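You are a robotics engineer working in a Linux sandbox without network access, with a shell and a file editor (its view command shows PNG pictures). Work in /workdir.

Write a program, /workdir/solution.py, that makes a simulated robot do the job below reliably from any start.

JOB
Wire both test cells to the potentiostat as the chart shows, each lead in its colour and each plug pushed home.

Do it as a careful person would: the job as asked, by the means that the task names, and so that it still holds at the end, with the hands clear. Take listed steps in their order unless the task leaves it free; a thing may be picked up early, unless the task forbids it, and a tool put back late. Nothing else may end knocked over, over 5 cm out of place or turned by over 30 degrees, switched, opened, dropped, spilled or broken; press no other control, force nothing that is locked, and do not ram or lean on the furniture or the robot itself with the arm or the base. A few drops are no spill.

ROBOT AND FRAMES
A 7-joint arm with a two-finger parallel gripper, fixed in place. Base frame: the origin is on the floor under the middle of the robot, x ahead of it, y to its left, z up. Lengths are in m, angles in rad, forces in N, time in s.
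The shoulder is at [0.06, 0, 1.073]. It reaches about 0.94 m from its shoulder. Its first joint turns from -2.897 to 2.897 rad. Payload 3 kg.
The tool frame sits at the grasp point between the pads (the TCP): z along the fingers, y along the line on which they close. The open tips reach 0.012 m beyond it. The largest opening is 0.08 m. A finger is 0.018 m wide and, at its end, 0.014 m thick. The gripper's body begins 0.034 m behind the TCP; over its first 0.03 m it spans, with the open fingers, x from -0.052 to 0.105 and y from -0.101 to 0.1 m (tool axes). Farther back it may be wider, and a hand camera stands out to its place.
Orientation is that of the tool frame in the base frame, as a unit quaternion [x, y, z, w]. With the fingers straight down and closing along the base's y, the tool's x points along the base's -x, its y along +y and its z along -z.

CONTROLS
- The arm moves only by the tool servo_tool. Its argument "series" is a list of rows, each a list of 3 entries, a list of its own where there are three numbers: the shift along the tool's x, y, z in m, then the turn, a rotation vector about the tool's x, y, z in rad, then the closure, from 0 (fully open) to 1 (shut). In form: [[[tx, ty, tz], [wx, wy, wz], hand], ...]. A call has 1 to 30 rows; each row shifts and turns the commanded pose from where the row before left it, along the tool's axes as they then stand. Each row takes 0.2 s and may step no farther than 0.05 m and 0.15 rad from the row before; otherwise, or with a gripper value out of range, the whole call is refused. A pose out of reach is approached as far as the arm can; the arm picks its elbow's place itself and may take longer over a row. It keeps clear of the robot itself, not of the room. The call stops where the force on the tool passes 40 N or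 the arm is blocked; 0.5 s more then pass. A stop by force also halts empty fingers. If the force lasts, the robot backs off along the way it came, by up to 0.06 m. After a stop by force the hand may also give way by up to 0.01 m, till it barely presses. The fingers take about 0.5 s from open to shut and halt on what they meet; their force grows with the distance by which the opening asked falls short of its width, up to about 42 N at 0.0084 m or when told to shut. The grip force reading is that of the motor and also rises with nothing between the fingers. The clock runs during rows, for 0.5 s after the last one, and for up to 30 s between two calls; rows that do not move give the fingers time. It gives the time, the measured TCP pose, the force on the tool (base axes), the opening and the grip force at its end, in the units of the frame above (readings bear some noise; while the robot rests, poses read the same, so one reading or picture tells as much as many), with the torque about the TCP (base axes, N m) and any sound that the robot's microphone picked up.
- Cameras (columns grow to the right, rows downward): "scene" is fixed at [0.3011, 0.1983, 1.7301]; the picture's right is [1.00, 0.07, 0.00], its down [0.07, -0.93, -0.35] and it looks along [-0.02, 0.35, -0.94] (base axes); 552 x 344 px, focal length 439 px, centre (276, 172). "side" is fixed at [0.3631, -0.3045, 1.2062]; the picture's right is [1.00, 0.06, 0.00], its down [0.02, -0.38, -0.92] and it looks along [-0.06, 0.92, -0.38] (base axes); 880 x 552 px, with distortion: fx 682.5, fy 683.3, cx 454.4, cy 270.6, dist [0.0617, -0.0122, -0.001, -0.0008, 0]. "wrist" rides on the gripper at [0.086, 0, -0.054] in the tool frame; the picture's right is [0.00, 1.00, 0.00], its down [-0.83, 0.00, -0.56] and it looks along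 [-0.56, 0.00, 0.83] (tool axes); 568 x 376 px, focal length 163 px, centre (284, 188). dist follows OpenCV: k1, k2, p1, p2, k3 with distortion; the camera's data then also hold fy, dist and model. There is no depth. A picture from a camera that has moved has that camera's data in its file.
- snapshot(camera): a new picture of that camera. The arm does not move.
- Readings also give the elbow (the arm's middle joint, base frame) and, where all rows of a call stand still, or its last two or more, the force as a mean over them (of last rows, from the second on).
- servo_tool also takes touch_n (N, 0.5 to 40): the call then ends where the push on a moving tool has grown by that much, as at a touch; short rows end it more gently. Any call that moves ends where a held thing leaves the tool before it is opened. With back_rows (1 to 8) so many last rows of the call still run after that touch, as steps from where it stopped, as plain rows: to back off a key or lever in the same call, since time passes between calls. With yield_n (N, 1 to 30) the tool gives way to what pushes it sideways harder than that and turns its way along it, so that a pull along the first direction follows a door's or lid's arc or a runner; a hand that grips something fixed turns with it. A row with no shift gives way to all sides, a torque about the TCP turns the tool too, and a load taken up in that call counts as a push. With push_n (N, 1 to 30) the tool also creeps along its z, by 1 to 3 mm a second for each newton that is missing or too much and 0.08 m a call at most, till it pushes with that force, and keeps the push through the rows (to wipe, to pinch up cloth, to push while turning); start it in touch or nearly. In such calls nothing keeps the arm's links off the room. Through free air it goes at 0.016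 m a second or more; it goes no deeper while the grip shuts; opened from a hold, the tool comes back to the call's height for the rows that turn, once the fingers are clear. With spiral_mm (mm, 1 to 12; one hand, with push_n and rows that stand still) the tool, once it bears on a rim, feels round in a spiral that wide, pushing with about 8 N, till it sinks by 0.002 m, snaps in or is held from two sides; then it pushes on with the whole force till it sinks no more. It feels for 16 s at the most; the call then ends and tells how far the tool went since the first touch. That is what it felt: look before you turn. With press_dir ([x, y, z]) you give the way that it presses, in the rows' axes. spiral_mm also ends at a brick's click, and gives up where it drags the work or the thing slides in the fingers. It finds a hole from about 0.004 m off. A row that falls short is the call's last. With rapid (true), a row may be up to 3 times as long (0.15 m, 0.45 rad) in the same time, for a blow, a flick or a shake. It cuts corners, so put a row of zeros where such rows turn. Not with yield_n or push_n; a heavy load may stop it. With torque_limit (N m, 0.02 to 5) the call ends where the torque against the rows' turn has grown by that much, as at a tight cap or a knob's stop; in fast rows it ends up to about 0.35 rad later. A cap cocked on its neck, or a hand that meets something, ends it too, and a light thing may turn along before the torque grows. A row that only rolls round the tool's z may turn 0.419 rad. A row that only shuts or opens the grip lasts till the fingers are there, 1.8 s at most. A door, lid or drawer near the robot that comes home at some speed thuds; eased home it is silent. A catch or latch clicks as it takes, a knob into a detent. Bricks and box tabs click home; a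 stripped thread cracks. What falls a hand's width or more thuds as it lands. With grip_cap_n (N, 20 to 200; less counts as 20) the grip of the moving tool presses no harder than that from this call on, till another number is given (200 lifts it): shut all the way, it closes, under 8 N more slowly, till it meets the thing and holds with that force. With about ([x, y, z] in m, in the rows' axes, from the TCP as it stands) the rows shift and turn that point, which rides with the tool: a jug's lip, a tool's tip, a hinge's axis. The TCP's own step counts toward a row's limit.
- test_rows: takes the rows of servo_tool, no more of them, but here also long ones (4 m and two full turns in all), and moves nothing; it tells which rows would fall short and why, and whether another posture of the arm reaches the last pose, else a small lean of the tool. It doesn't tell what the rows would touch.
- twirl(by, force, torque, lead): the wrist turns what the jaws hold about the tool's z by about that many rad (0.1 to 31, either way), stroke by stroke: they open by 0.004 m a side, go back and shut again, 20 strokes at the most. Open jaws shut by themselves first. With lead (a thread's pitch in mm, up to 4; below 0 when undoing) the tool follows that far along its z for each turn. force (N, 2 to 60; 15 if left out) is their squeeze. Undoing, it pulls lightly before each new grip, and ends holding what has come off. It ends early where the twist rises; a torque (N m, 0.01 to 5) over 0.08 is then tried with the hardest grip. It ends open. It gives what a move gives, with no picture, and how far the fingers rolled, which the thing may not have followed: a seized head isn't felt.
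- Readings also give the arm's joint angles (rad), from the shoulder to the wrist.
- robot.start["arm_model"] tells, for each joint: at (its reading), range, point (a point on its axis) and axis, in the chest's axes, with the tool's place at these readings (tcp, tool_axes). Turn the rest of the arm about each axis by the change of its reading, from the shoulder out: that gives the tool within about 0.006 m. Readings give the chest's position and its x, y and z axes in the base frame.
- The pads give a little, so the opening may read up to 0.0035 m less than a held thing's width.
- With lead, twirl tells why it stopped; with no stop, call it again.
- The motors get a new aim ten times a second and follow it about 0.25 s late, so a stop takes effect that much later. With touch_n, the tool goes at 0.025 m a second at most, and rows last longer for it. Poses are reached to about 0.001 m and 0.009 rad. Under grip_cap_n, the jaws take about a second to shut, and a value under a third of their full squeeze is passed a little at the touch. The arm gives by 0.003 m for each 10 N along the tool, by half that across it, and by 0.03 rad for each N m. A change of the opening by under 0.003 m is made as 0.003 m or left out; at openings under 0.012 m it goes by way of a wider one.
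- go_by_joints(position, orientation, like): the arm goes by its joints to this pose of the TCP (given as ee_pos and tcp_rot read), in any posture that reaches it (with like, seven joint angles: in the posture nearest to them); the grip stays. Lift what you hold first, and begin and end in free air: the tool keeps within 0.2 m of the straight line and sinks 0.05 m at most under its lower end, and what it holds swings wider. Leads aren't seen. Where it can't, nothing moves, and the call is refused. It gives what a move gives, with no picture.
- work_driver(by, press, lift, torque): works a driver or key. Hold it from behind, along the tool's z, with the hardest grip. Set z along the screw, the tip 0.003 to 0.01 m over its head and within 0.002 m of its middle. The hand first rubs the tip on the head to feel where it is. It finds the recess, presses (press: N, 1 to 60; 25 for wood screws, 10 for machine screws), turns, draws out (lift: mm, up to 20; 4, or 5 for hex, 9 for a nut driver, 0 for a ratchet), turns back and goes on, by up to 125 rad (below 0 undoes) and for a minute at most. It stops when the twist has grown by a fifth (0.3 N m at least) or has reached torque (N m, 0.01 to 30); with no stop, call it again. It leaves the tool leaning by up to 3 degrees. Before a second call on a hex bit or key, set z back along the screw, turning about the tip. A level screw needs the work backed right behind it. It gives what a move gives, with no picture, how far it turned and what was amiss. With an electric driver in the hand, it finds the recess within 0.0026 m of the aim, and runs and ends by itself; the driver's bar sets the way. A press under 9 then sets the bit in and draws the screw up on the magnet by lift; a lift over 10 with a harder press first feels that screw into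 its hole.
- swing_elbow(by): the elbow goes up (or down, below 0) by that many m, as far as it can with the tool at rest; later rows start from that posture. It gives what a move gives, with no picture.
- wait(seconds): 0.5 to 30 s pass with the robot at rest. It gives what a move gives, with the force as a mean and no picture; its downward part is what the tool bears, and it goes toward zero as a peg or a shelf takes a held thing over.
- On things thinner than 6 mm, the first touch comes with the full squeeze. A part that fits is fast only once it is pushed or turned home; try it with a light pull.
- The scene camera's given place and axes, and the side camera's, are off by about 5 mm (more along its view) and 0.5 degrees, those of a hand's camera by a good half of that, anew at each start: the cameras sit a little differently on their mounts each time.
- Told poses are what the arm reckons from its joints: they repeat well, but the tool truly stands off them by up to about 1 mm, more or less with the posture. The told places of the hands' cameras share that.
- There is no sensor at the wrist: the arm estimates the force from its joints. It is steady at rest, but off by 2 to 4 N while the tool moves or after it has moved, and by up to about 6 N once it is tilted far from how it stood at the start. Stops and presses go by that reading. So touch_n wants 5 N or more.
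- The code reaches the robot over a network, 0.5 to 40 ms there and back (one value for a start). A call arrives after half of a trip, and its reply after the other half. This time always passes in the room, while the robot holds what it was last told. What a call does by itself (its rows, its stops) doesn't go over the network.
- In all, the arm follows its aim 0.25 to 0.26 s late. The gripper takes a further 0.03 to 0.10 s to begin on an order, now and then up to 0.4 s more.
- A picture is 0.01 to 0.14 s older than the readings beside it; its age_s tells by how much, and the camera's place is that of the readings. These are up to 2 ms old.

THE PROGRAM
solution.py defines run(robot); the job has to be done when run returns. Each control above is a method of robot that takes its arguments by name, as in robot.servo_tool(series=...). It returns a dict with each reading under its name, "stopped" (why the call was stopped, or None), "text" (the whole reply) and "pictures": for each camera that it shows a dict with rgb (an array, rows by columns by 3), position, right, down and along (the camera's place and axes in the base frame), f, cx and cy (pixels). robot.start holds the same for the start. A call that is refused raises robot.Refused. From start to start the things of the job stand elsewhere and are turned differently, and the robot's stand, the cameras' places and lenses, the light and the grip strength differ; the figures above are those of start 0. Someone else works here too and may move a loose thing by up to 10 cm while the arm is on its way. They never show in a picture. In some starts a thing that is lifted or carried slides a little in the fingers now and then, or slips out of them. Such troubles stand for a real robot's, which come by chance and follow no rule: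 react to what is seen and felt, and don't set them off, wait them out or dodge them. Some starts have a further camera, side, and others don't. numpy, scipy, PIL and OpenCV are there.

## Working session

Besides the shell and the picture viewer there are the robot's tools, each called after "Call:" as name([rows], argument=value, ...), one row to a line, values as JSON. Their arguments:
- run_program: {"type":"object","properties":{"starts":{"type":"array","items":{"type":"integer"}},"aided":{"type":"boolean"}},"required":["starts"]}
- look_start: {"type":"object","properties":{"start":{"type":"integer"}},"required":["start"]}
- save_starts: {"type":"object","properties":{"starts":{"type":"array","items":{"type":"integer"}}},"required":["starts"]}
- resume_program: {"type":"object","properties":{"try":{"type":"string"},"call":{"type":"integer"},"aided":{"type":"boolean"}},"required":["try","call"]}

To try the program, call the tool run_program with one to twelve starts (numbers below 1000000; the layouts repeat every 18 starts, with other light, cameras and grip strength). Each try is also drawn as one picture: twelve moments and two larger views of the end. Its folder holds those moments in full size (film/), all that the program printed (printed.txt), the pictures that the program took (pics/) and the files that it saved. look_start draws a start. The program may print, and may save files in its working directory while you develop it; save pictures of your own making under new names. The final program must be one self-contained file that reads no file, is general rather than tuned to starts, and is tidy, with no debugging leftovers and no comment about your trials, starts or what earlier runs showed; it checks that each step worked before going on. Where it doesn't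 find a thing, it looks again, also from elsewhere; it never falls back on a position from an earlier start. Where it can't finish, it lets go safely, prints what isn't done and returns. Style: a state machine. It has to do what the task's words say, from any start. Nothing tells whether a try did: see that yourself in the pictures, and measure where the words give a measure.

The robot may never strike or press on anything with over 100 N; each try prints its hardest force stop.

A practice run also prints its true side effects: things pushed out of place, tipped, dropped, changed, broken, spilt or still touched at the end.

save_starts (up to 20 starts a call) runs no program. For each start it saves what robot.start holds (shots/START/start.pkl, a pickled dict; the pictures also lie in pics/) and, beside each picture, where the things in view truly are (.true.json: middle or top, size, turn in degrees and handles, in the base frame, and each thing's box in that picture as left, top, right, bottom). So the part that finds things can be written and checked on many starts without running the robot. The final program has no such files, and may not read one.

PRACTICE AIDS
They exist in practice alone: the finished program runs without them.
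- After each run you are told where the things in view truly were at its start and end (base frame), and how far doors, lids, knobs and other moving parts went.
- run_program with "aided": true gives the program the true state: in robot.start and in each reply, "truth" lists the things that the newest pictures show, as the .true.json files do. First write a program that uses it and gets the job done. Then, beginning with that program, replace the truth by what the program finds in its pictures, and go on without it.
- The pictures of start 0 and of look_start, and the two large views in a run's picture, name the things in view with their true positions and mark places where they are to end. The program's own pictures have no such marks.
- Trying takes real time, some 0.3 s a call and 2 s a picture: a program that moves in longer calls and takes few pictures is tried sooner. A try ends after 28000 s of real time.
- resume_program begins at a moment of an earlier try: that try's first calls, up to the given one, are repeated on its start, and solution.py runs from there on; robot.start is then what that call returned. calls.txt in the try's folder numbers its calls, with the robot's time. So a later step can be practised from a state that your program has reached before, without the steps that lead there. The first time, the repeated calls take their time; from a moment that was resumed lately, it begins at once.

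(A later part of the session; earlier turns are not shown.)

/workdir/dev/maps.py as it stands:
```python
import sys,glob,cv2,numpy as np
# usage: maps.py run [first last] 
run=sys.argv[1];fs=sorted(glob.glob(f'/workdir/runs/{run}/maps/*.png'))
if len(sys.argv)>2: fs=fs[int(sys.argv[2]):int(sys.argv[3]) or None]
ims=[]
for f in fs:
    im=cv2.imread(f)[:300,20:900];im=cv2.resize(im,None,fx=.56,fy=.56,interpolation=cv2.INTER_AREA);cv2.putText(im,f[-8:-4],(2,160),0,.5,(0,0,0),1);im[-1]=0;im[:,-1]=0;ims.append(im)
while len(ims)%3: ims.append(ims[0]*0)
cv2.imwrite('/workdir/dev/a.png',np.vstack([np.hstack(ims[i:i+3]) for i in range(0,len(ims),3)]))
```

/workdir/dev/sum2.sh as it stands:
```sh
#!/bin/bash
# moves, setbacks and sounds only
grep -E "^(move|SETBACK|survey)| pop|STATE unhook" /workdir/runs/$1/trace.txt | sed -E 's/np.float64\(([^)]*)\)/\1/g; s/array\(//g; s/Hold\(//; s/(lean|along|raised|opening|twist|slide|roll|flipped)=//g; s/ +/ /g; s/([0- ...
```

```bash
cd /workdir && for s in 9 10 13 4; do echo == $s; dev/sum2.sh 014_start$s 150; done; cd dev; python maps.py 014_start9 0 24
```

```text
== 9
[30] move ([-0.128, -0.076, 0.008 , 0.172, False, 1.064, 0.25, -0.003, 0.001, 0.03, 0, 0.0, 0, False), [-0.168, -0.08 , 0.008 , 0. )
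[56] move ([-0.172, -0.150, 0.008 , 0.155, 'green socket 4', 5.166, 0.25, -0.011, 0.001, 0.023, 0, -0.03, 0.0, False), [-0.12 , -0.015 , 0.045, 0. )
SETBACK The fingers met something on their way.
[80] move ([-0.172, -0.150, 0.008 , 0.151, 'green socket 4', 5.579, 0.25, -0.011, 0.001, 0.023, 0, -0.05, 0.0, False), [-0.12 , -0.015 , 0.045, 0. )
SETBACK The fingers met something on their way.
[104] move ([ 0.162, -0.089, 0.008 , 0.961, False, 5.942, 0.42, 0.012, 0.001, 0.034, -0.2, 0.0, 0, False), [ 0.142, -0.06 , 0.008 , 0. )
[132] move ([ 0.205, -0.075, 0.008 , -0.591, 'red socket 11', 0.941, 0.25, -0.011, 0.001, 0.03, 0, 0.0, 0.0, False), [ 0.265, -0.014, 0.044, 0. )
[163] move ([ 0.305 , -0.156, 0.008 , 0.300, 'TUG', 28.541, 0.05, 0.0, 0.001, 0.016, 0, 0.0, 0.0, False), [ 0.311, -0.206, 0.008 , 0.300)
SETBACK A plug had to be drawn clear first.
[189] move ([ 0.195, -0.078, 0.008 , 1.096, False, 12.132, 0.25, -0.026, 0.004, 0.04, -0.4, 0.0, 0, False), [ 0.195, -0.06 , 0.008 , 0. )
SETBACK A plug had to be drawn clear first.
[217] move ([ 0.183, -0.076, 0.008 , 0.929, 'red socket 9', 7.185, 0.35, -0.011, 0.004, 0.04, -0.4, -0.03, 0.0, False), [ 0.12 , -0.015 , 0.045, 0. )
SETBACK The plug does not sit in the fingers as it should.
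[249] move ([ 0.157, -0.056, 0.008 , 0.672, False, 11.045, 0.25, -0.003, 0.001, 0.034, -0.2, 0.0, -0.2, False), [ 0.157, -0.08 , 0.008 , 0. )
SETBACK A plug had to be drawn clear first.
[275] move ([ 0.160, -0.073, 0.008 , 0.821, False, 10.617, 0.25, 0.012, 0.001, 0.04, -0.4, 0.0, 0, False), [ 0.160, -0.1 , 0.008 , 0. )
SETBACK A plug had to be drawn clear first.
[301] move ([ 0.163, -0.094, 0.008 , 0.993, 'red socket 9', 5.521, 0.25, -0.011, 0.001, 0.03, 0, 0.0, 0.0, False), [ 0.12 , -0.015 , 0.045, 0. )
[332] move ([-0.167, -0.017, 0.008 , 0.190, False, 4.763, 0.25, -0.014, 0.001, 0.034, -0.2, 0.0, 0, False), [-0.167, -0.06 , 0.008 , 0. )
[356] move ([-0.172, -0.150, 0.008 , 0.151, 'green socket 4', 4.970, 0.25, -0.011, 0.001, 0.023, 0, -0.03, 0.0, False), [-0.12 , -0.015 , 0.045, 0. )
[388] move ([-0.242, -0.113, 0.008 , 0.823, 'green socket 2', 2.74, 0.25, -0.011, 0.001, 0.03, 0, -0.02, 0.0, False), [-0.265, -0.014, 0.045, 0. )
[420] move ([-0.293, -0.104, 0.008 , 0.155, False, 2.071, 0.25, -0.003, 0.001, 0.03, 0, 0.0, 0, False), [-0.273, -0.16 , 0.008 , 0.2 )
[446] move ([-0.142, -0.179, 0.008 , 0.366, 'TUG', 5.428, 0.05, 0.0, 0.001, 0.016, 0, 0.0, 0.0, False), [-0.130, -0.259 , 0.008 , 0.366)
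[472] move ([-0.070, -0.100, 0.008 , -0.042, 'blue socket 5', 1.910, 0.25, -0.003, 0.001, 0.03, 0, 0.0, 0.0, False), [-0.08 , -0.015 , 0.045, 0. )
[503] move ([-0.187, -0.092, 0.008 , 0.656, 'blue socket 1', 2.360, 0.15, -0.003, 0.001, 0.034, -0.2, 0.0, 0.0, False), [-0.305, -0.014, 0.045, 0. )
[534] move ([ 0.062 , -0.066, 0.008 , 0.365, 'blue socket 12', 2.018, 0.35, -0.003, 0.001, 0.03, 0, 0.0, 0.0, False), [ 0.305, -0.014, 0.044, 0. )
[567] move ([ 0.077, -0.115, 0.008 , 1.207, 'blue socket 8', 3.836, 0.25, -0.003, 0.001, 0.04, -0.4, 0.0, 0.0, False), [ 0.08 , -0.015 , 0.045, 0. )
[598] move ([-0.264, -0.146, 0.008 , -0.196, 'red socket 3', 2.167, 0.25, -0.003, 0.001, 0.034, -0.2, 0.0, 0.0, False), [-0.225, -0.014, 0.045, 0. )
[627] move ([-0.351 , -0.107, 0.008 , 0.800, 'red socket 6', 4.928, 0.25, -0.003, 0.001, 0.04, -0.4, 0.01, 0.0, False), [-0.04 , -0.015 , 0.045, 0. )
[659] move ([ 0.282, -0.150, 0.008 , 0.431, 'green socket 10', 1.879, 0.25, -0.003, 0.001, 0.03, 0, 0.0, 0.0, False), [ 0.225, -0.014, 0.044, 0. )
[690] move ([ 0.339, -0.099, 0.009, -0.708, -0.030, -0. ]), 'green socket 7', 2.464, 0.25, -0.003, 0.001, 0.034, 0.2, 0.0, 0.0, False), [ 0.04 , -0.01
[723] 
== 10
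[36] move ([-0.092, -0.066, 0.008 , 0.251 , False, 2.066, 0.25, -0.003, 0.001, 0.03, 0, 0.0, 0, False), [-0.172, -0.06 , 0.008 , 0. )
[60] move ([ 0.119, -0.153, 0.008 , 0.299, 'red socket 11', 1.361, 0.25, -0.007, 0.001, 0.03, 0, 0.0, 0.0, False), [ 0.264, -0.015 , 0.045 , 0. )
[89] move ([ 0.052, -0.175, 0.008, 1.331, -0.089, 0. ]), 'red socket 9', 1.870, 0.35, -0.007, 0.001, 0.03, 0, 0.0, 0.0, False), [ 0.12 , -0.015, 0.045
[122] move ([-0.195, -0.175, 0.008 , 0.326, 'green socket 2', 3.441, 0.25, -0.007, 0.001, 0.023, 0, 0.0, 0.0, False), [-0.265, -0.015 , 0.045 , 0. )
[151] move ([-0.155, -0.140, 0.008 , -0.746, 'green socket 4', 1.384, 0.25, -0.007, 0.001, 0.03, 0, 0.0, 0.0, False), [-0.12 , -0.015, 0.045, 0. )
[180] move ([ 0.023, -0.061, 0.008 , 0.77 , False, 5.057, 0.25, -0.014, 0.004, 0.04, -0.4, 0.0, 0, False), [ 0.003, -0.1 , 0.008 , 0. )
[206] move ([-0.270, -0.141, 0.008 , -0.278, False, 1.481, 0.25, -0.003, 0.001, 0.03, 0, 0.0, 0, False), [-0.270, -0.16 , 0.008 , 0. )
[230] move ([-0.033, -0.050, 0.008 , -0.155 , 'blue socket 5', 2.943, 0.35, -0.003, 0.001, 0.034, 0.2, 0.0, 0.0, False), [-0.08 , -0.015, 0.045, 0. )
[259] move ([-0.172, -0.060, 0.008 , 0.329, 'blue socket 1', 3.339, 0.25, -0.007, 0.001, 0.034, -0.2, 0.0, 0.0, False), [-0.305, -0.015 , 0.045 , 0. )
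[290] move ([-0.268, -0.157, 0.008 , -0.196, 'red socket 3', 3.424, 0.35, -0.003, 0.001, 0.03, 0, 0.0, 0.0, False), [-0.225, -0.015 , 0.045 , 0. )
[321] move ([-0.334, -0.113, 0.008 , 0.814, 'red socket 6', 4.620, 0.25, -0.003, 0.001, 0.034, -0.2, 0.01, 0.0, False), [-0.04 , -0.015, 0.045, 0. )
[351] move ([ 0.160, -0.163, 0.008 , -0.015, 'TUG', 9.732, 0.05, 0.0, 0.001, 0.016, 0, 0.0, 0.0, False), [ 0.159, -0.243, 0.008 , -0.015)
[375] move ([ 0.177, -0.199, 0.008 , 0.169, 'TUG', 6.754, 0.05, 0.0, 0.001, 0.016, 0, 0.0, 0.0, False), [ 0.183, -0.279, 0.008 , 0.169)
[401] move ([ 0.055, -0.173, 0.008 , 0.392, 'blue socket 8', 2.651, 0.25, -0.003, 0.001, 0.034, 0.2, 0.0, 0.0, False), [ 0.08 , -0.015, 0.045, 0. )
[430] move ([ 0.180, -0.151, 0.008 , -0.093, 'blue socket 12', 4.937, 0.25, -0.003, 0.001, 0.023, 0, 0.02, 0.0, False), [ 0.304, -0.015 , 0.045 , 0. )
SETBACK The fingers met something on their way.
[451] move ([ 0.197, -0.159, 0.008 , -1.244 , 'blue socket 12', 5.741, 0.25, -0.003, 0.001, 0.03, 0, -0.05, 0.0, False), [ 0.304, -0.015 , 0.045 , 0. 
SETBACK The fingers did not shut on the plug alone.
[477] move ([ 0.235, -0.143, 0.016, -1.167, 0.047, -0. ]), 'blue socket 12', 3.239, 0.25, -0.003, 0.004, 0.03, 0, 0.0, 0.0, False), [ 0.304, -0.015 , 
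[506] move ([ 0.263, -0.168, 0.008 , -0.41 , 'green socket 10', 1.869, 0.25, -0.003, 0.001, 0.023, 0, 0.0, 0.0, False), [ 0.224, -0.015 , 0.045 , 0. )
[537] move ([ 0.33 , -0.184, 0.008, -1.351, -0.088, -0. ]), 'green socket 7', 3.906, 0.25, -0.003, 0.001, 0.03, 0, 0.01, 0.0, False), [ 0.04 , -0.015,
[567] 
== 13
[30] move ([-0.359, -0.038, 0.008 , -0.642, False, 13.947, 0.25, -0.003, 0.001, 0.034, 0.2, -0.05, 0.2, False), [-0.339, -0.16 , 0.008 , -0.2 )
[55] move ([-0.189 , -0.146, 0.008 , 0.160, 'green socket 2', 1.424, 0.25, -0.011, 0.001, 0.03, 0, 0.0, 0.0, False), [-0.265 , -0.015 , 0.045, 0. )
[84] move ([-0.115, -0.117, 0.008 , -0.969, 'green socket 4', 1.458, 0.25, -0.011, 0.001, 0.03, 0, 0.0, 0.0, False), [-0.12 , -0.015, 0.045, 0. )
[113] move ([ 0.255, -0.078, 0.008 , 0.245, False, 2.998, 0.25, 0.012, 0.001, 0.03, 0, 0.0, 0, False), [ 0.215, -0.06 , 0.008 , 0. )
[137] move ([ 0.103, -0.053, 0.008 , 0.179, False, 2.799, 0.25, -0.003, 0.001, 0.03, 0, 0.0, 0, False), [ 0.163, -0.06 , 0.008 , 0. )
[161] move ([ 0.209, -0.162, 0.008 , 0.480, 'TUG', 11.843, 0.05, 0.0, 0.001, 0.016, 0, 0.0, 0.0, False), [ 0.224, -0.241, 0.008 , 0.480)
SETBACK A plug had to be drawn clear first.
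[185] move ([ 0.200, -0.187, 0.008 , 0.393, 'red socket 11', 3.590, 0.35, -0.011, 0.001, 0.04, 0.4, 0.0, 0.0, False), [ 0.265, -0.015 , 0.044, 0. )
[228] move ([ 0.138 , -0.189, 0.008 , 0.600, 'red socket 9', 1.280, 0.25, -0.011, 0.001, 0.03, 0, 0.0, 0.0, False), [ 0.12 , -0.015, 0.045, 0. )
[257] move ([ 0.313, -0.062 , 0.008 , -0.146, False, 1.961, 0.25, -0.003, 0.001, 0.023, 0, 0.0, 0, False), [ 0.353, -0.06 , 0.008 , 0. )
[281] move ([ 0.044, -0.064, 0.008 , 0.177, 'blue socket 8', 1.987, 0.25, -0.003, 0.001, 0.03, 0, 0.0, 0.0, False), [ 0.08 , -0.015, 0.045, 0. )
[310] move ([ 0.160, -0.060, 0.008 , -0.352, 'blue socket 12', 5.642, 0.45, -0.011, 0.001, 0.034, 0.2, 0.0, 0.0, False), [ 0.305, -0.015 , 0.044, 0. )
[341] move ([-0.063, -0.124, 0.008 , 0.078, 'blue socket 1', 1.160, 0.15, -0.003, 0.001, 0.03, 0, 0.0, 0.0, False), [-0.305 , -0.015 , 0.045, 0. )
[370] move ([-0.072, -0.134 , 0.008 , -1.266, 'blue socket 5', 3.512, 0.25, -0.003, 0.001, 0.04, 0.4, 0.0, 0.0, False), [-0.08 , -0.015, 0.045, 0. )
[399] move ([ 0.213, -0.067, 0.008 , 0.316, 'green socket 10', 3.429, 0.35, -0.007, 0.001, 0.034, -0.2, 0.0, 0.0, False), [ 0.225, -0.015 , 0.044, 0. 
[428] move ([ 0.349, -0.058 , 0.008 , -0.522, False, 9.709, 0.25, -0.026, 0.001, 0.04, 0.4, 0.0, 0, False), [ 0.349, -0.08 , 0.008 , 0. )
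SETBACK A plug had to be drawn clear first.
[452] move ([ 0.360, -0.074, 0.008 , -0.619, 'green socket 7', 3.992, 0.35, -0.003, 0.001, 0.04, 0.4, 0.0, 0.0, False), [ 0.04 , -0.015, 0.045, 0. )
[481] move ([-0.318 , -0.13 , 0.008 , 0.151, False, 10.728, 0.25, 0.026, 0.001, 0.03, 0, 0.0, 0, False), [-0.258, -0.16 , 0.008, 0. )
SETBACK A plug had to be drawn clear first.
[505] move ([-0.258, -0.158, 0.008 , -0.122, 'red socket 3', 2.257, 0.25, -0.003, 0.001, 0.03, 0, 0.0, 0.0, False), [-0.225 , -0.015 , 0.045, 0. )
[538] move ([-0.349, -0.142, 0.008 , 1.056 , 'red socket 6', 4.262, 0.35, -0.003, 0.004, 0.03, 0, 0.01, 0.0, False), [-0.04 , -0.015, 0.045, 0. )
[568] 
== 4
[30] move ([ 0.159, -0.070, 0.008 , 0.268, 'red socket 9', 1.384, 0.25, -0.007, 0.001, 0.03, 0, 0.0, 0.0, False), [ 0.12 , -0.015, 0.045, 0. )
[63] move ([ 0.220, -0.047, 0.008 , -0.293, 'red socket 11', 1.84, 0.35, -0.011, 0.001, 0.034, 0.2, 0.0, 0.0, False), [ 0.265, -0.014, 0.044, 0. )
[92] move ([-0.281, -0.085, 0.008 , 0.318, False, 1.383, 0.25, -0.003, 0.001, 0.03, 0, 0.0, 0, False), [-0.321, -0.12 , 0.008 , 0. )
[118] move ([-0.106, -0.094, 0.008 , 0.173, False, 1.605, 0.25, -0.003, 0.001, 0.03, 0, 0.0, 0, False), [-0.166, -0.08 , 0.008 , 0. )
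[142] move ([-0.047 , -0.083 , 0.008 , -0.086, 'blue socket 5', 3.404, 0.25, -0.011, 0.001, 0.023, 0, 0.0, 0.0, False), [-0.08 , -0.015, 0.045, 0. )
[173] move ([-0.172, -0.075, 0.008 , 0.500, 'blue socket 1', 3.639, 0.35, -0.007, 0.001, 0.034, -0.2, 0.0, 0.0, False), [-0.305, -0.014, 0.045, 0. )
[202] move ([-0.181, -0.171, 0.008 , 0.062, False, 14.910, 0.25, -0.026, 0.001, 0.04, -0.4, 0.0, 0, True), [-0.241, -0.16 , 0.008 , 0. )
SETBACK A plug had to be drawn clear first.
[228] move ([-0.150, -0.169, 0.008 , -0.039, 'green socket 4', 1.889, 0.25, -0.003, 0.001, 0.03, 0, 0.0, 0.0, False), [-0.12 , -0.015, 0.045, 0. )
[257] move ([-0.259, -0.141, 0.008 , 1.051, 'green socket 2', 7.435, 0.25, -0.011, 0.001, 0.034, -0.2, -0.05, 0.0, False), [-0.265, -0.014, 0.045, 0. 
[287] move ([ 0.050, -0.089 , 0.008 , -0.004 , 'blue socket 8', 2.107, 0.25, -0.003, 0.001, 0.03, 0, 0.0, 0.0, False), [ 0.08 , -0.015, 0.045, 0. )
[316] move ([-0.013 , -0.082, 0.008 , 0.529 , 'blue socket 12', 2.81, 0.25, -0.003, 0.004, 0.034, -0.2, 0.0, 0.0, False), [ 0.305, -0.014, 0.044, 0. )
[345] move ([ 0.256, -0.162, 0.008 , -0.215, 'green socket 10', 4.703, 0.25, -0.011, 0.001, 0.03, 0, -0.02, 0.0, False), [ 0.225, -0.014, 0.044, 0. )
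[377] move ([ 0.329 , -0.163, 0.008 , -1.232, 'green socket 7', 4.352, 0.35, -0.003, 0.001, 0.03, 0, 0.01, 0.0, False), [ 0.04 , -0.015, 0.045, 0. )
[407] move ([-0.212, -0.195, 0.008 , 0.429, 'TUG', 11.729, 0.05, 0.0, 0.001, 0.016, 0, 0.0, 0.0, False), [-0.198, -0.274, 0.008 , 0.429)
SETBACK A plug had to be drawn clear first.
[431] move ([-0.259, -0.131, 0.008 , 0.375 , 'red socket 3', 6.550, 0.35, -0.003, 0.001, 0.03, 0, -0.05, 0.0, False), [-0.225, -0.014, 0.045, 0. )
[464] move ([-0.323, -0.153, 0.008 , 1.138, 'red socket 6', 3.923, 0.35, -0.003, 0.001, 0.03, 0, 0.01, 0.0, False), [-0.04 , -0.015, 0.045, 0. )
[494] 
```

View /workdir/dev/a.png

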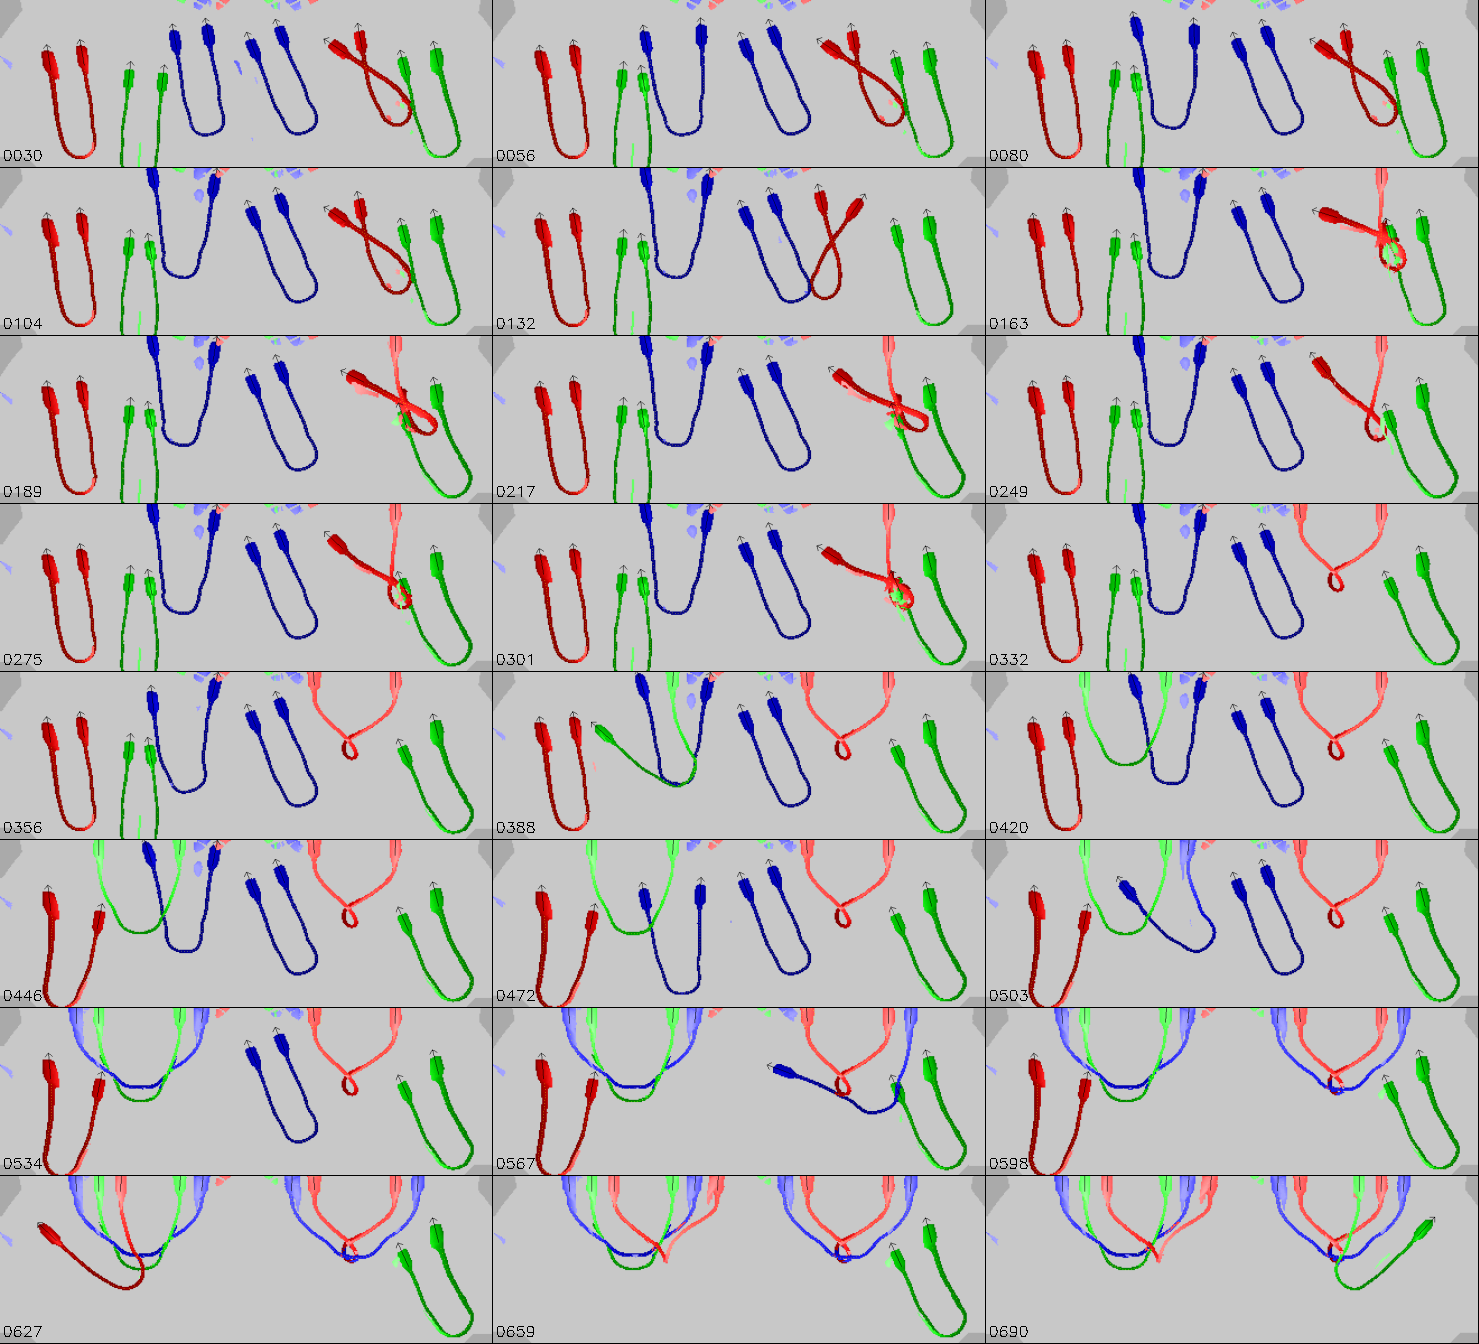

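```bash
cd /workdir; wc -l src/*.py dev/*.py; cat src/p0_head.py src/p1_instruments.py
```

```text
   173 src/p0_head.py
   156 src/p1_instruments.py
    81 src/p2_plugs.py
   264 src/p3_survey.py
   311 src/p4_plan.py
   103 src/p5_arm.py
   424 src/p6_job.py
  1485 dev/all.py
    44 dev/base.py
    17 dev/e1.py
    34 dev/e2.py
    24 dev/e3.py
    17 dev/e4.py
    51 dev/e5.py
    13 dev/geo.py
    33 dev/lib.py
     9 dev/maps.py
     8 dev/maps2.py
    27 dev/mkresume.py
    18 dev/montage.py
    24 dev/replay.py
    20 dev/resume.py
    12 dev/t1.py
    11 dev/t10.py
    20 dev/t11.py
    13 dev/t12.py
    22 dev/t13.py
     9 dev/t14.py
    11 dev/t15.py
    21 dev/t16.py
     6 dev/t17.py
    17 dev/t2.py
    13 dev/t3.py
    17 dev/t4.py
    37 dev/t5.py
    15 dev/t6.py
     8 dev/t7.py
    17 dev/t8.py
    13 dev/t9.py
    36 dev/trace.py
  3634 total
"""Wire both test cells to the potentiostat as the chart shows.

The program is a state machine (see Job). It works in the bench frame: the origin is on
the bench under the middle of the potentiostat's front, x runs along the fronts to the
right, y into them and z up.
"""
import contextlib
import functools
import itertools
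from dataclasses import dataclass, replace

import cv2
import numpy as np
from scipy import ndimage
from scipy.optimize import least_squares
from scipy.spatial import cKDTree
from scipy.spatial.transform import Rotation

UP = np.array([0.0, 0.0, 1.0])
RED, GREEN, BLUE, WHITE = range(4)
COLOUR_NAMES = ("red", "green", "blue")

# The instruments (m).
SOCKET_PITCH = 0.04
SOCKET_RADIUS = 0.012
SOCKET_HEIGHT = 0.045
CHANNEL_X = SOCKET_PITCH * np.array([-3, -2, -1, 1, 2, 3])
CELL_X = SOCKET_PITCH * np.array([-1, 0, 1])
CHART_Y = 0.17

# The plugs (m).
PLUG_WIDTH = 0.016
BODY_LENGTH = 0.03
PIN_LENGTH = 0.016
SLEEVE_LENGTH = 0.01
CORD_LENGTH = 0.33

# The hand (m): its parts as boxes in the tool frame, each as its lowest and highest corner.
MAX_OPENING = 0.08
FINGERTIP = np.array([[-0.009, 0.0, -0.01], [0.009, 0.0145, 0.012]])
FINGER_ROOT = np.array([[-0.011, 0.0, -0.036], [0.011, 0.028, -0.01]])
PALM = np.array([[-0.02, -0.102, -0.06], [0.02, 0.102, -0.034]])
WRIST = np.array([[-0.032, -0.102, -0.12], [0.032, 0.102, -0.06]])
CONNECTOR = np.array([[-0.052, -0.016, -0.085], [-0.02, 0.016, -0.043]])
CAMERA = np.array([[0.075, -0.014, -0.085], [0.112, 0.014, -0.046]])


def unit(v):
    return v / np.linalg.norm(v)


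def turn(rotvec):
    return Rotation.from_rotvec(rotvec).as_matrix()


def heading(yaw, pitch=0.0):
    """The direction that is turned by yaw from +y to the left and raised by pitch."""
    return np.array([-np.sin(yaw) * np.cos(pitch), np.cos(yaw) * np.cos(pitch), np.sin(pitch)])


def yaw_of(v):
    return float(np.arctan2(-v[0], v[1]))


def wrap(angle):
    return (angle + np.pi) % (2 * np.pi) - np.pi


def tool_axes(yaw, tilt, roll=0.0):
    """Fingers down and tilted towards the heading, the camera behind them."""
    ahead = heading(yaw)
    z = ahead * np.sin(tilt) - UP * np.cos(tilt)
    x = -ahead * np.cos(tilt) - UP * np.sin(tilt)
    return turn(roll * ahead) @ np.array([x, np.cross(z, x), z]).T


@dataclass
class Pose:
    """A place and three axes (the columns of a matrix)."""
    at: np.ndarray
    axes: np.ndarray

    def __matmul__(self, other):
        return Pose(self.out(other.at), self.axes @ other.axes)

    def inverse(self):
        return Pose(-self.at @ self.axes, self.axes.T)

    def rotvec_to(self, other):
        return Rotation.from_matrix(self.axes.T @ other.axes).as_rotvec()

    def towards(self, other, share):
        return Pose(self.at + share * (other.at - self.at), self.axes @ turn(share * self.rotvec_to(other)))

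    def out(self, points):
        return points @ self.axes.T + self.at

    def into(self, points):
        return (points - self.at) @ self.axes


NO_SHIFT = Pose(np.zeros(3), np.eye(3))


def tool_pose(x, y, z, yaw=0.0, tilt=0.0, roll=0.0):
    return Pose(np.array([x, y, z], float), tool_axes(yaw, tilt, roll))


def both_fingers(part, opening):
    return [(part + [0, opening / 2, 0]) * [1, side, 1] for side in (-1, 1)]


# ------------------------------------------------------------------------------ pictures

class View:
    """A picture, free of lens distortion and colour cast, and its camera's pose."""

    def __init__(self, picture):
        self.focal = np.array([picture["f"], picture.get("fy", picture["f"])], float)
        self.centre = np.array([picture["cx"], picture["cy"]], float) - 0.5
        rgb = np.ascontiguousarray(picture["rgb"])
        if picture.get("dist") is not None:
            lens = np.array([[self.focal[0], 0, self.centre[0]], [0, self.focal[1], self.centre[1]], [0, 0, 1]])
            rgb = cv2.undistort(rgb, lens, np.asarray(picture["dist"], float))
        rgb = rgb.astype(np.float32)
        top = rgb.max(2)
        grey = (rgb.min(2) > 0.7 * top) & (top > 50) & (top < 245)
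        white = np.median(rgb[grey], axis=0) if grey.any() else np.ones(3)
        self.rgb = rgb * (white.mean() / white).astype(np.float32)
        axes = np.array([picture["right"], picture["down"], picture["along"]], float).T
        self.told = Pose(np.array(picture["position"], float), Rotation.from_matrix(axes).as_matrix())
        self.pose = self.told
        others = np.maximum(np.roll(self.rgb, 1, 2), np.roll(self.rgb, 2, 2))
        self.chroma = self.rgb - others
        self.tint = self.chroma / (self.rgb + 20)
        self.free = np.ones(rgb.shape[:2], np.float32)

    def hide(self, tool, opening):
        """Marks the part of the picture that the hand covers."""
        for box in [PALM, *both_fingers(FINGERTIP, opening), *both_fingers(FINGER_ROOT, opening)]:
            corners = self.project(tool.out(np.array(list(itertools.product(*box.T)))))
            cv2.fillConvexPoly(self.free, cv2.convexHull(corners.astype(np.int32)), 0)
        self.free = cv2.erode(self.free, np.ones((13, 13)))

    def project(self, points):
        local = self.pose.into(points)
        return local[..., :2] / np.maximum(local[..., 2:], 1e-4) * self.focal + self.centre

    def shows(self, points):
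        """Whether all points appear in the part of the picture that the hand leaves free."""
        return self.sample(self.free, points[None]).min() > 0.99

    def rays(self, pixels):
        flat = (np.asarray(pixels, float) - self.centre) / self.focal
        return np.concatenate([flat, np.ones_like(flat[..., :1])], -1) @ self.pose.axes.T

    def on_level(self, pixels, z):
        rays = self.rays(pixels)
        return self.pose.at + rays * (z - self.pose.at[2]) / rays[..., 2:]

    def sample(self, image, points, border=0.0):
        """The image's values where a two-dimensional array of points appears."""
        return sample(image, self.project(points), border)


def sample(image, pixels, border=0.0):
    return cv2.remap(image, pixels.astype(np.float32), None, cv2.INTER_LINEAR,
                     borderMode=cv2.BORDER_CONSTANT, borderValue=(border,) * 4)


def plane_grid(origin, across, down, xs, ys):
    return origin + xs[None, :, None] * across + ys[:, None, None] * down


# --------------------------------------------------------------------------- instruments

def round_blobs(view, colour):
    """Middles and areas of the filled ellipses of a colour."""
    count, labels, stats, middles = cv2.connectedComponentsWithStats(
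        (view.tint[..., colour] > 0.25).astype(np.uint8))
    blobs = []
    for k in range(1, count):
        left, top, width, height, area = stats[k]
        if 6 <= area <= 2500:
            rows, cols = np.nonzero(labels[top:top + height, left:left + width] == k)
            spread = np.linalg.eigvalsh(np.cov(cols, rows, bias=True) + np.eye(2) / 12)
            if area > 0.75 * 4 * np.pi * np.sqrt(spread.prod()) and spread[1] < 12 * spread[0]:
                blobs.append((middles[k], area, colour))
    return blobs


def front_pose(params):
    """The frame of a row of sockets from its middle (x, y, z) and its yaw."""
    return Pose(np.array(params[:3], float), turn(params[3] * UP))


def along_x(xs):
    return np.outer(xs, [1.0, 0.0, 0.0])


def find_potentiostat(view):
    """The frame and the colours of the potentiostat's six sockets, or None."""
    blobs = [blob for colour in range(3) for blob in round_blobs(view, colour)]
    triples = []
    for a, c in itertools.permutations(blobs, 2):
        span = np.linalg.norm(c[0] - a[0])
        if a[2] != c[2] and span < 9 * np.sqrt(a[1]):
            triples += [(a, b, c) for b in blobs if b[2] not in (a[2], c[2])
                        and np.linalg.norm(b[0] - (a[0] + c[0]) / 2) < 0.12 * span]
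    best, least = None, 0.04
    for first, second in itertools.permutations(triples, 2):
        pixels = np.array([blob[0] for blob in first + second])
        steps = np.diff(pixels, axis=0) / np.diff(CHANNEL_X)[:, None]
        if np.linalg.norm(np.diff(steps, axis=0), axis=1).max() > 0.3 * np.linalg.norm(steps[2]):
            continue
        rays = view.rays(pixels[[0, -1]])
        if rays[:, 2].max() > -0.1:
            continue
        ends = rays / -rays[:, 2:]
        ends = view.pose.at + ends * np.ptp(CHANNEL_X) / np.linalg.norm(ends[1] - ends[0])
        guess = [*ends.mean(0), yaw_of(np.cross(UP, ends[1] - ends[0]))]
        fit = least_squares(lambda p: (view.project(front_pose(p).out(along_x(CHANNEL_X))) - pixels).ravel(), guess)
        front = front_pose(fit.x)
        if front.into(view.pose.at)[1] > 0:
            continue
        corners = view.project(front.out(SOCKET_RADIUS * np.array([[0, 0, 0], [1, 0, 0], [0, 0, 1.0]])))
        size = np.median([blob[1] for blob in first + second]) / (np.pi * abs(np.linalg.det(corners[1:] - corners[0])))
        error = np.abs(fit.fun).max() / np.linalg.norm(pixels[1] - pixels[0])
        if 0.5 < size < 1.8 and error < least * 2:
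            best, least = (front, [blob[2] for blob in first + second]), error / 2
    return best


def socket_signal(view, colour):
    return view.rgb.min(2) if colour == WHITE else np.ascontiguousarray(view.chroma[..., colour])


def find_socket(view, front, x, colour, reach):
    """The pixel of a socket's middle, looked for within reach of where it should be, or None."""
    cell = 0.0005
    half = round(1.25 * SOCKET_RADIUS / cell)
    steps = np.arange(-half - round(reach / cell), half + round(reach / cell) + 1) * cell
    grid = plane_grid(front.out(np.array([x, 0.0, 0.0])), front.axes[:, 0], -UP, steps, steps)
    radius = np.hypot(*np.mgrid[-half:half + 1, -half:half + 1]) * cell
    disc = np.clip((SOCKET_RADIUS - radius) / 0.002 + 0.5, 0, 1).astype(np.float32)
    ring = ((radius < half * cell) & (radius > 0.005)).astype(np.float32)
    score = np.nan_to_num(cv2.matchTemplate(view.sample(socket_signal(view, colour), grid), disc,
                                            cv2.TM_CCOEFF_NORMED, mask=ring), posinf=0.0)
    row, col = np.unravel_index(score.argmax(), score.shape)
    if score[row, col] < 0.85 or not (0 < row < len(score) - 1 and 0 < col < len(score) - 1):
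        return None
    fine = [(a - c) / (2 * (a - 2 * b + c)) for a, b, c in (score[row - 1:row + 2, col], score[row, col - 1:col + 2])]
    middle = grid[row + half, col + half] + cell * (fine[1] * front.axes[:, 0] - fine[0] * UP)
    rim = middle + 1.3 * SOCKET_RADIUS * np.array([UP, -UP, front.axes[:, 0], -front.axes[:, 0]])
    return view.project(middle) if view.shows(rim) else None


def find_cells(view):
    """Where the middle sockets of the two cells lie along the bench, or None."""
    cell = 0.001
    xs, zs = np.arange(-0.45, 0.45, cell), np.arange(-0.022, 0.0225, cell)
    strip = view.sample(socket_signal(view, WHITE), plane_grid(SOCKET_HEIGHT * UP, np.eye(3)[0], -UP, xs, zs))
    down, across = np.mgrid[-15:16, -56:57] * cell
    discs = np.min([np.hypot(across - x, down) for x in CELL_X], 0) < SOCKET_RADIUS
    score = cv2.matchTemplate(strip, discs.astype(np.float32), cv2.TM_CCOEFF_NORMED).max(0)
    middles = xs[56:-56]
    sides = [score * (side * middles > CHANNEL_X[-1] + 2 * SOCKET_PITCH) for side in (-1, 1)]
    return [middles[side.argmax()] for side in sides] if min(side.max() for side in sides) > 0.55 else None


def calibrate(views, bench, mount, fronts, rows):
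    """Fits the camera's mount and the three fronts to the sockets that the views show.

    fronts holds each front's (x, y, z, yaw) and rows its sockets' (x, colour).
    Gives the mount, the fronts and whether the fit is sound.
    """
    told = [bench.inverse() @ view.told for view in views]
    params = np.concatenate([mount.at, Rotation.from_matrix(mount.axes).as_rotvec(), np.ravel(fronts)])

    def place(p):
        for view, pose in zip(views, told):
            view.pose = pose @ Pose(p[:3], turn(p[3:6]))
        return [front_pose(front) for front in p[6:].reshape(-1, 4)]

    def residuals(p):
        poses = place(p)
        errors = [view.project(poses[k].out(np.array([x, 0.0, 0.0]))) - pixel for view, k, x, pixel in seen]
        return np.concatenate([np.ravel(errors), p[:3] / 0.008, p[3:6] / 0.03])

    for reach in (0.015, 0.008, 0.004):
        poses = place(params)
        seen = [(view, k, x, find_socket(view, poses[k], x, colour, reach))
                for view in views for k, row in enumerate(rows) for x, colour in row]
        seen = [entry for entry in seen if entry[3] is not None]
        if min(sum(entry[1] == k for entry in seen) for k in range(len(rows))) < 6:
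            return mount, fronts, False
        fit = least_squares(residuals, params, loss="soft_l1", f_scale=0.5, x_scale=0.001)
        params = fit.x
    place(params)
    trace("calib", None, (len(seen), np.sqrt(np.mean(fit.fun[:-6] ** 2)), params))
    return Pose(params[:3], turn(params[3:6])), params[6:].reshape(-1, 4), np.median(np.abs(fit.fun)) < 0.6


def read_chart(view):
    """The chart's wires, each as its colour and the numbers (from the left) of its two sockets, or None.

    A level line through the chart's dots crosses twelve patches of colour. The wires run below it.
    """
    xs, zs = np.arange(-0.22, 0.22, 0.001), np.arange(0.2, 0.05, -0.001)
    tint = view.sample(view.tint, plane_grid(np.array([0.0, CHART_Y, 0.0]), np.eye(3)[0], UP, xs, zs))
    paint = np.where(tint.max(2) > 0.14, tint.argmax(2), -1)
    lines = []
    for row, line in enumerate(paint):
        patches = [(colour, list(columns)) for colour, columns in itertools.groupby(range(len(xs)), line.__getitem__)]
        patches = [(colour, columns) for colour, columns in patches if colour >= 0 and 3 <= len(columns) <= 25]
        if sorted(colour for colour, _ in patches) == sorted([RED, GREEN, BLUE] * 4):
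            lines.append((sum(len(columns) for _, columns in patches), row, patches))
    if not lines:
        return None
    _, row, dots = max(lines)
    wires = []
    for colour in range(3):
        own = [k for k, dot in enumerate(dots) if dot[0] == colour]
        drawn = (paint[row:] == colour).any(0)
        left, middle, right = (drawn[dots[a][1][-1]:dots[b][1][0]].mean() > 0.6 for a, b in zip(own, own[1:]))
        if not (left and right):
            return None
        wires += [(colour, own[a], own[b]) for a, b in (((0, 2), (1, 3)) if middle else ((0, 1), (2, 3)))]
    return wires
```

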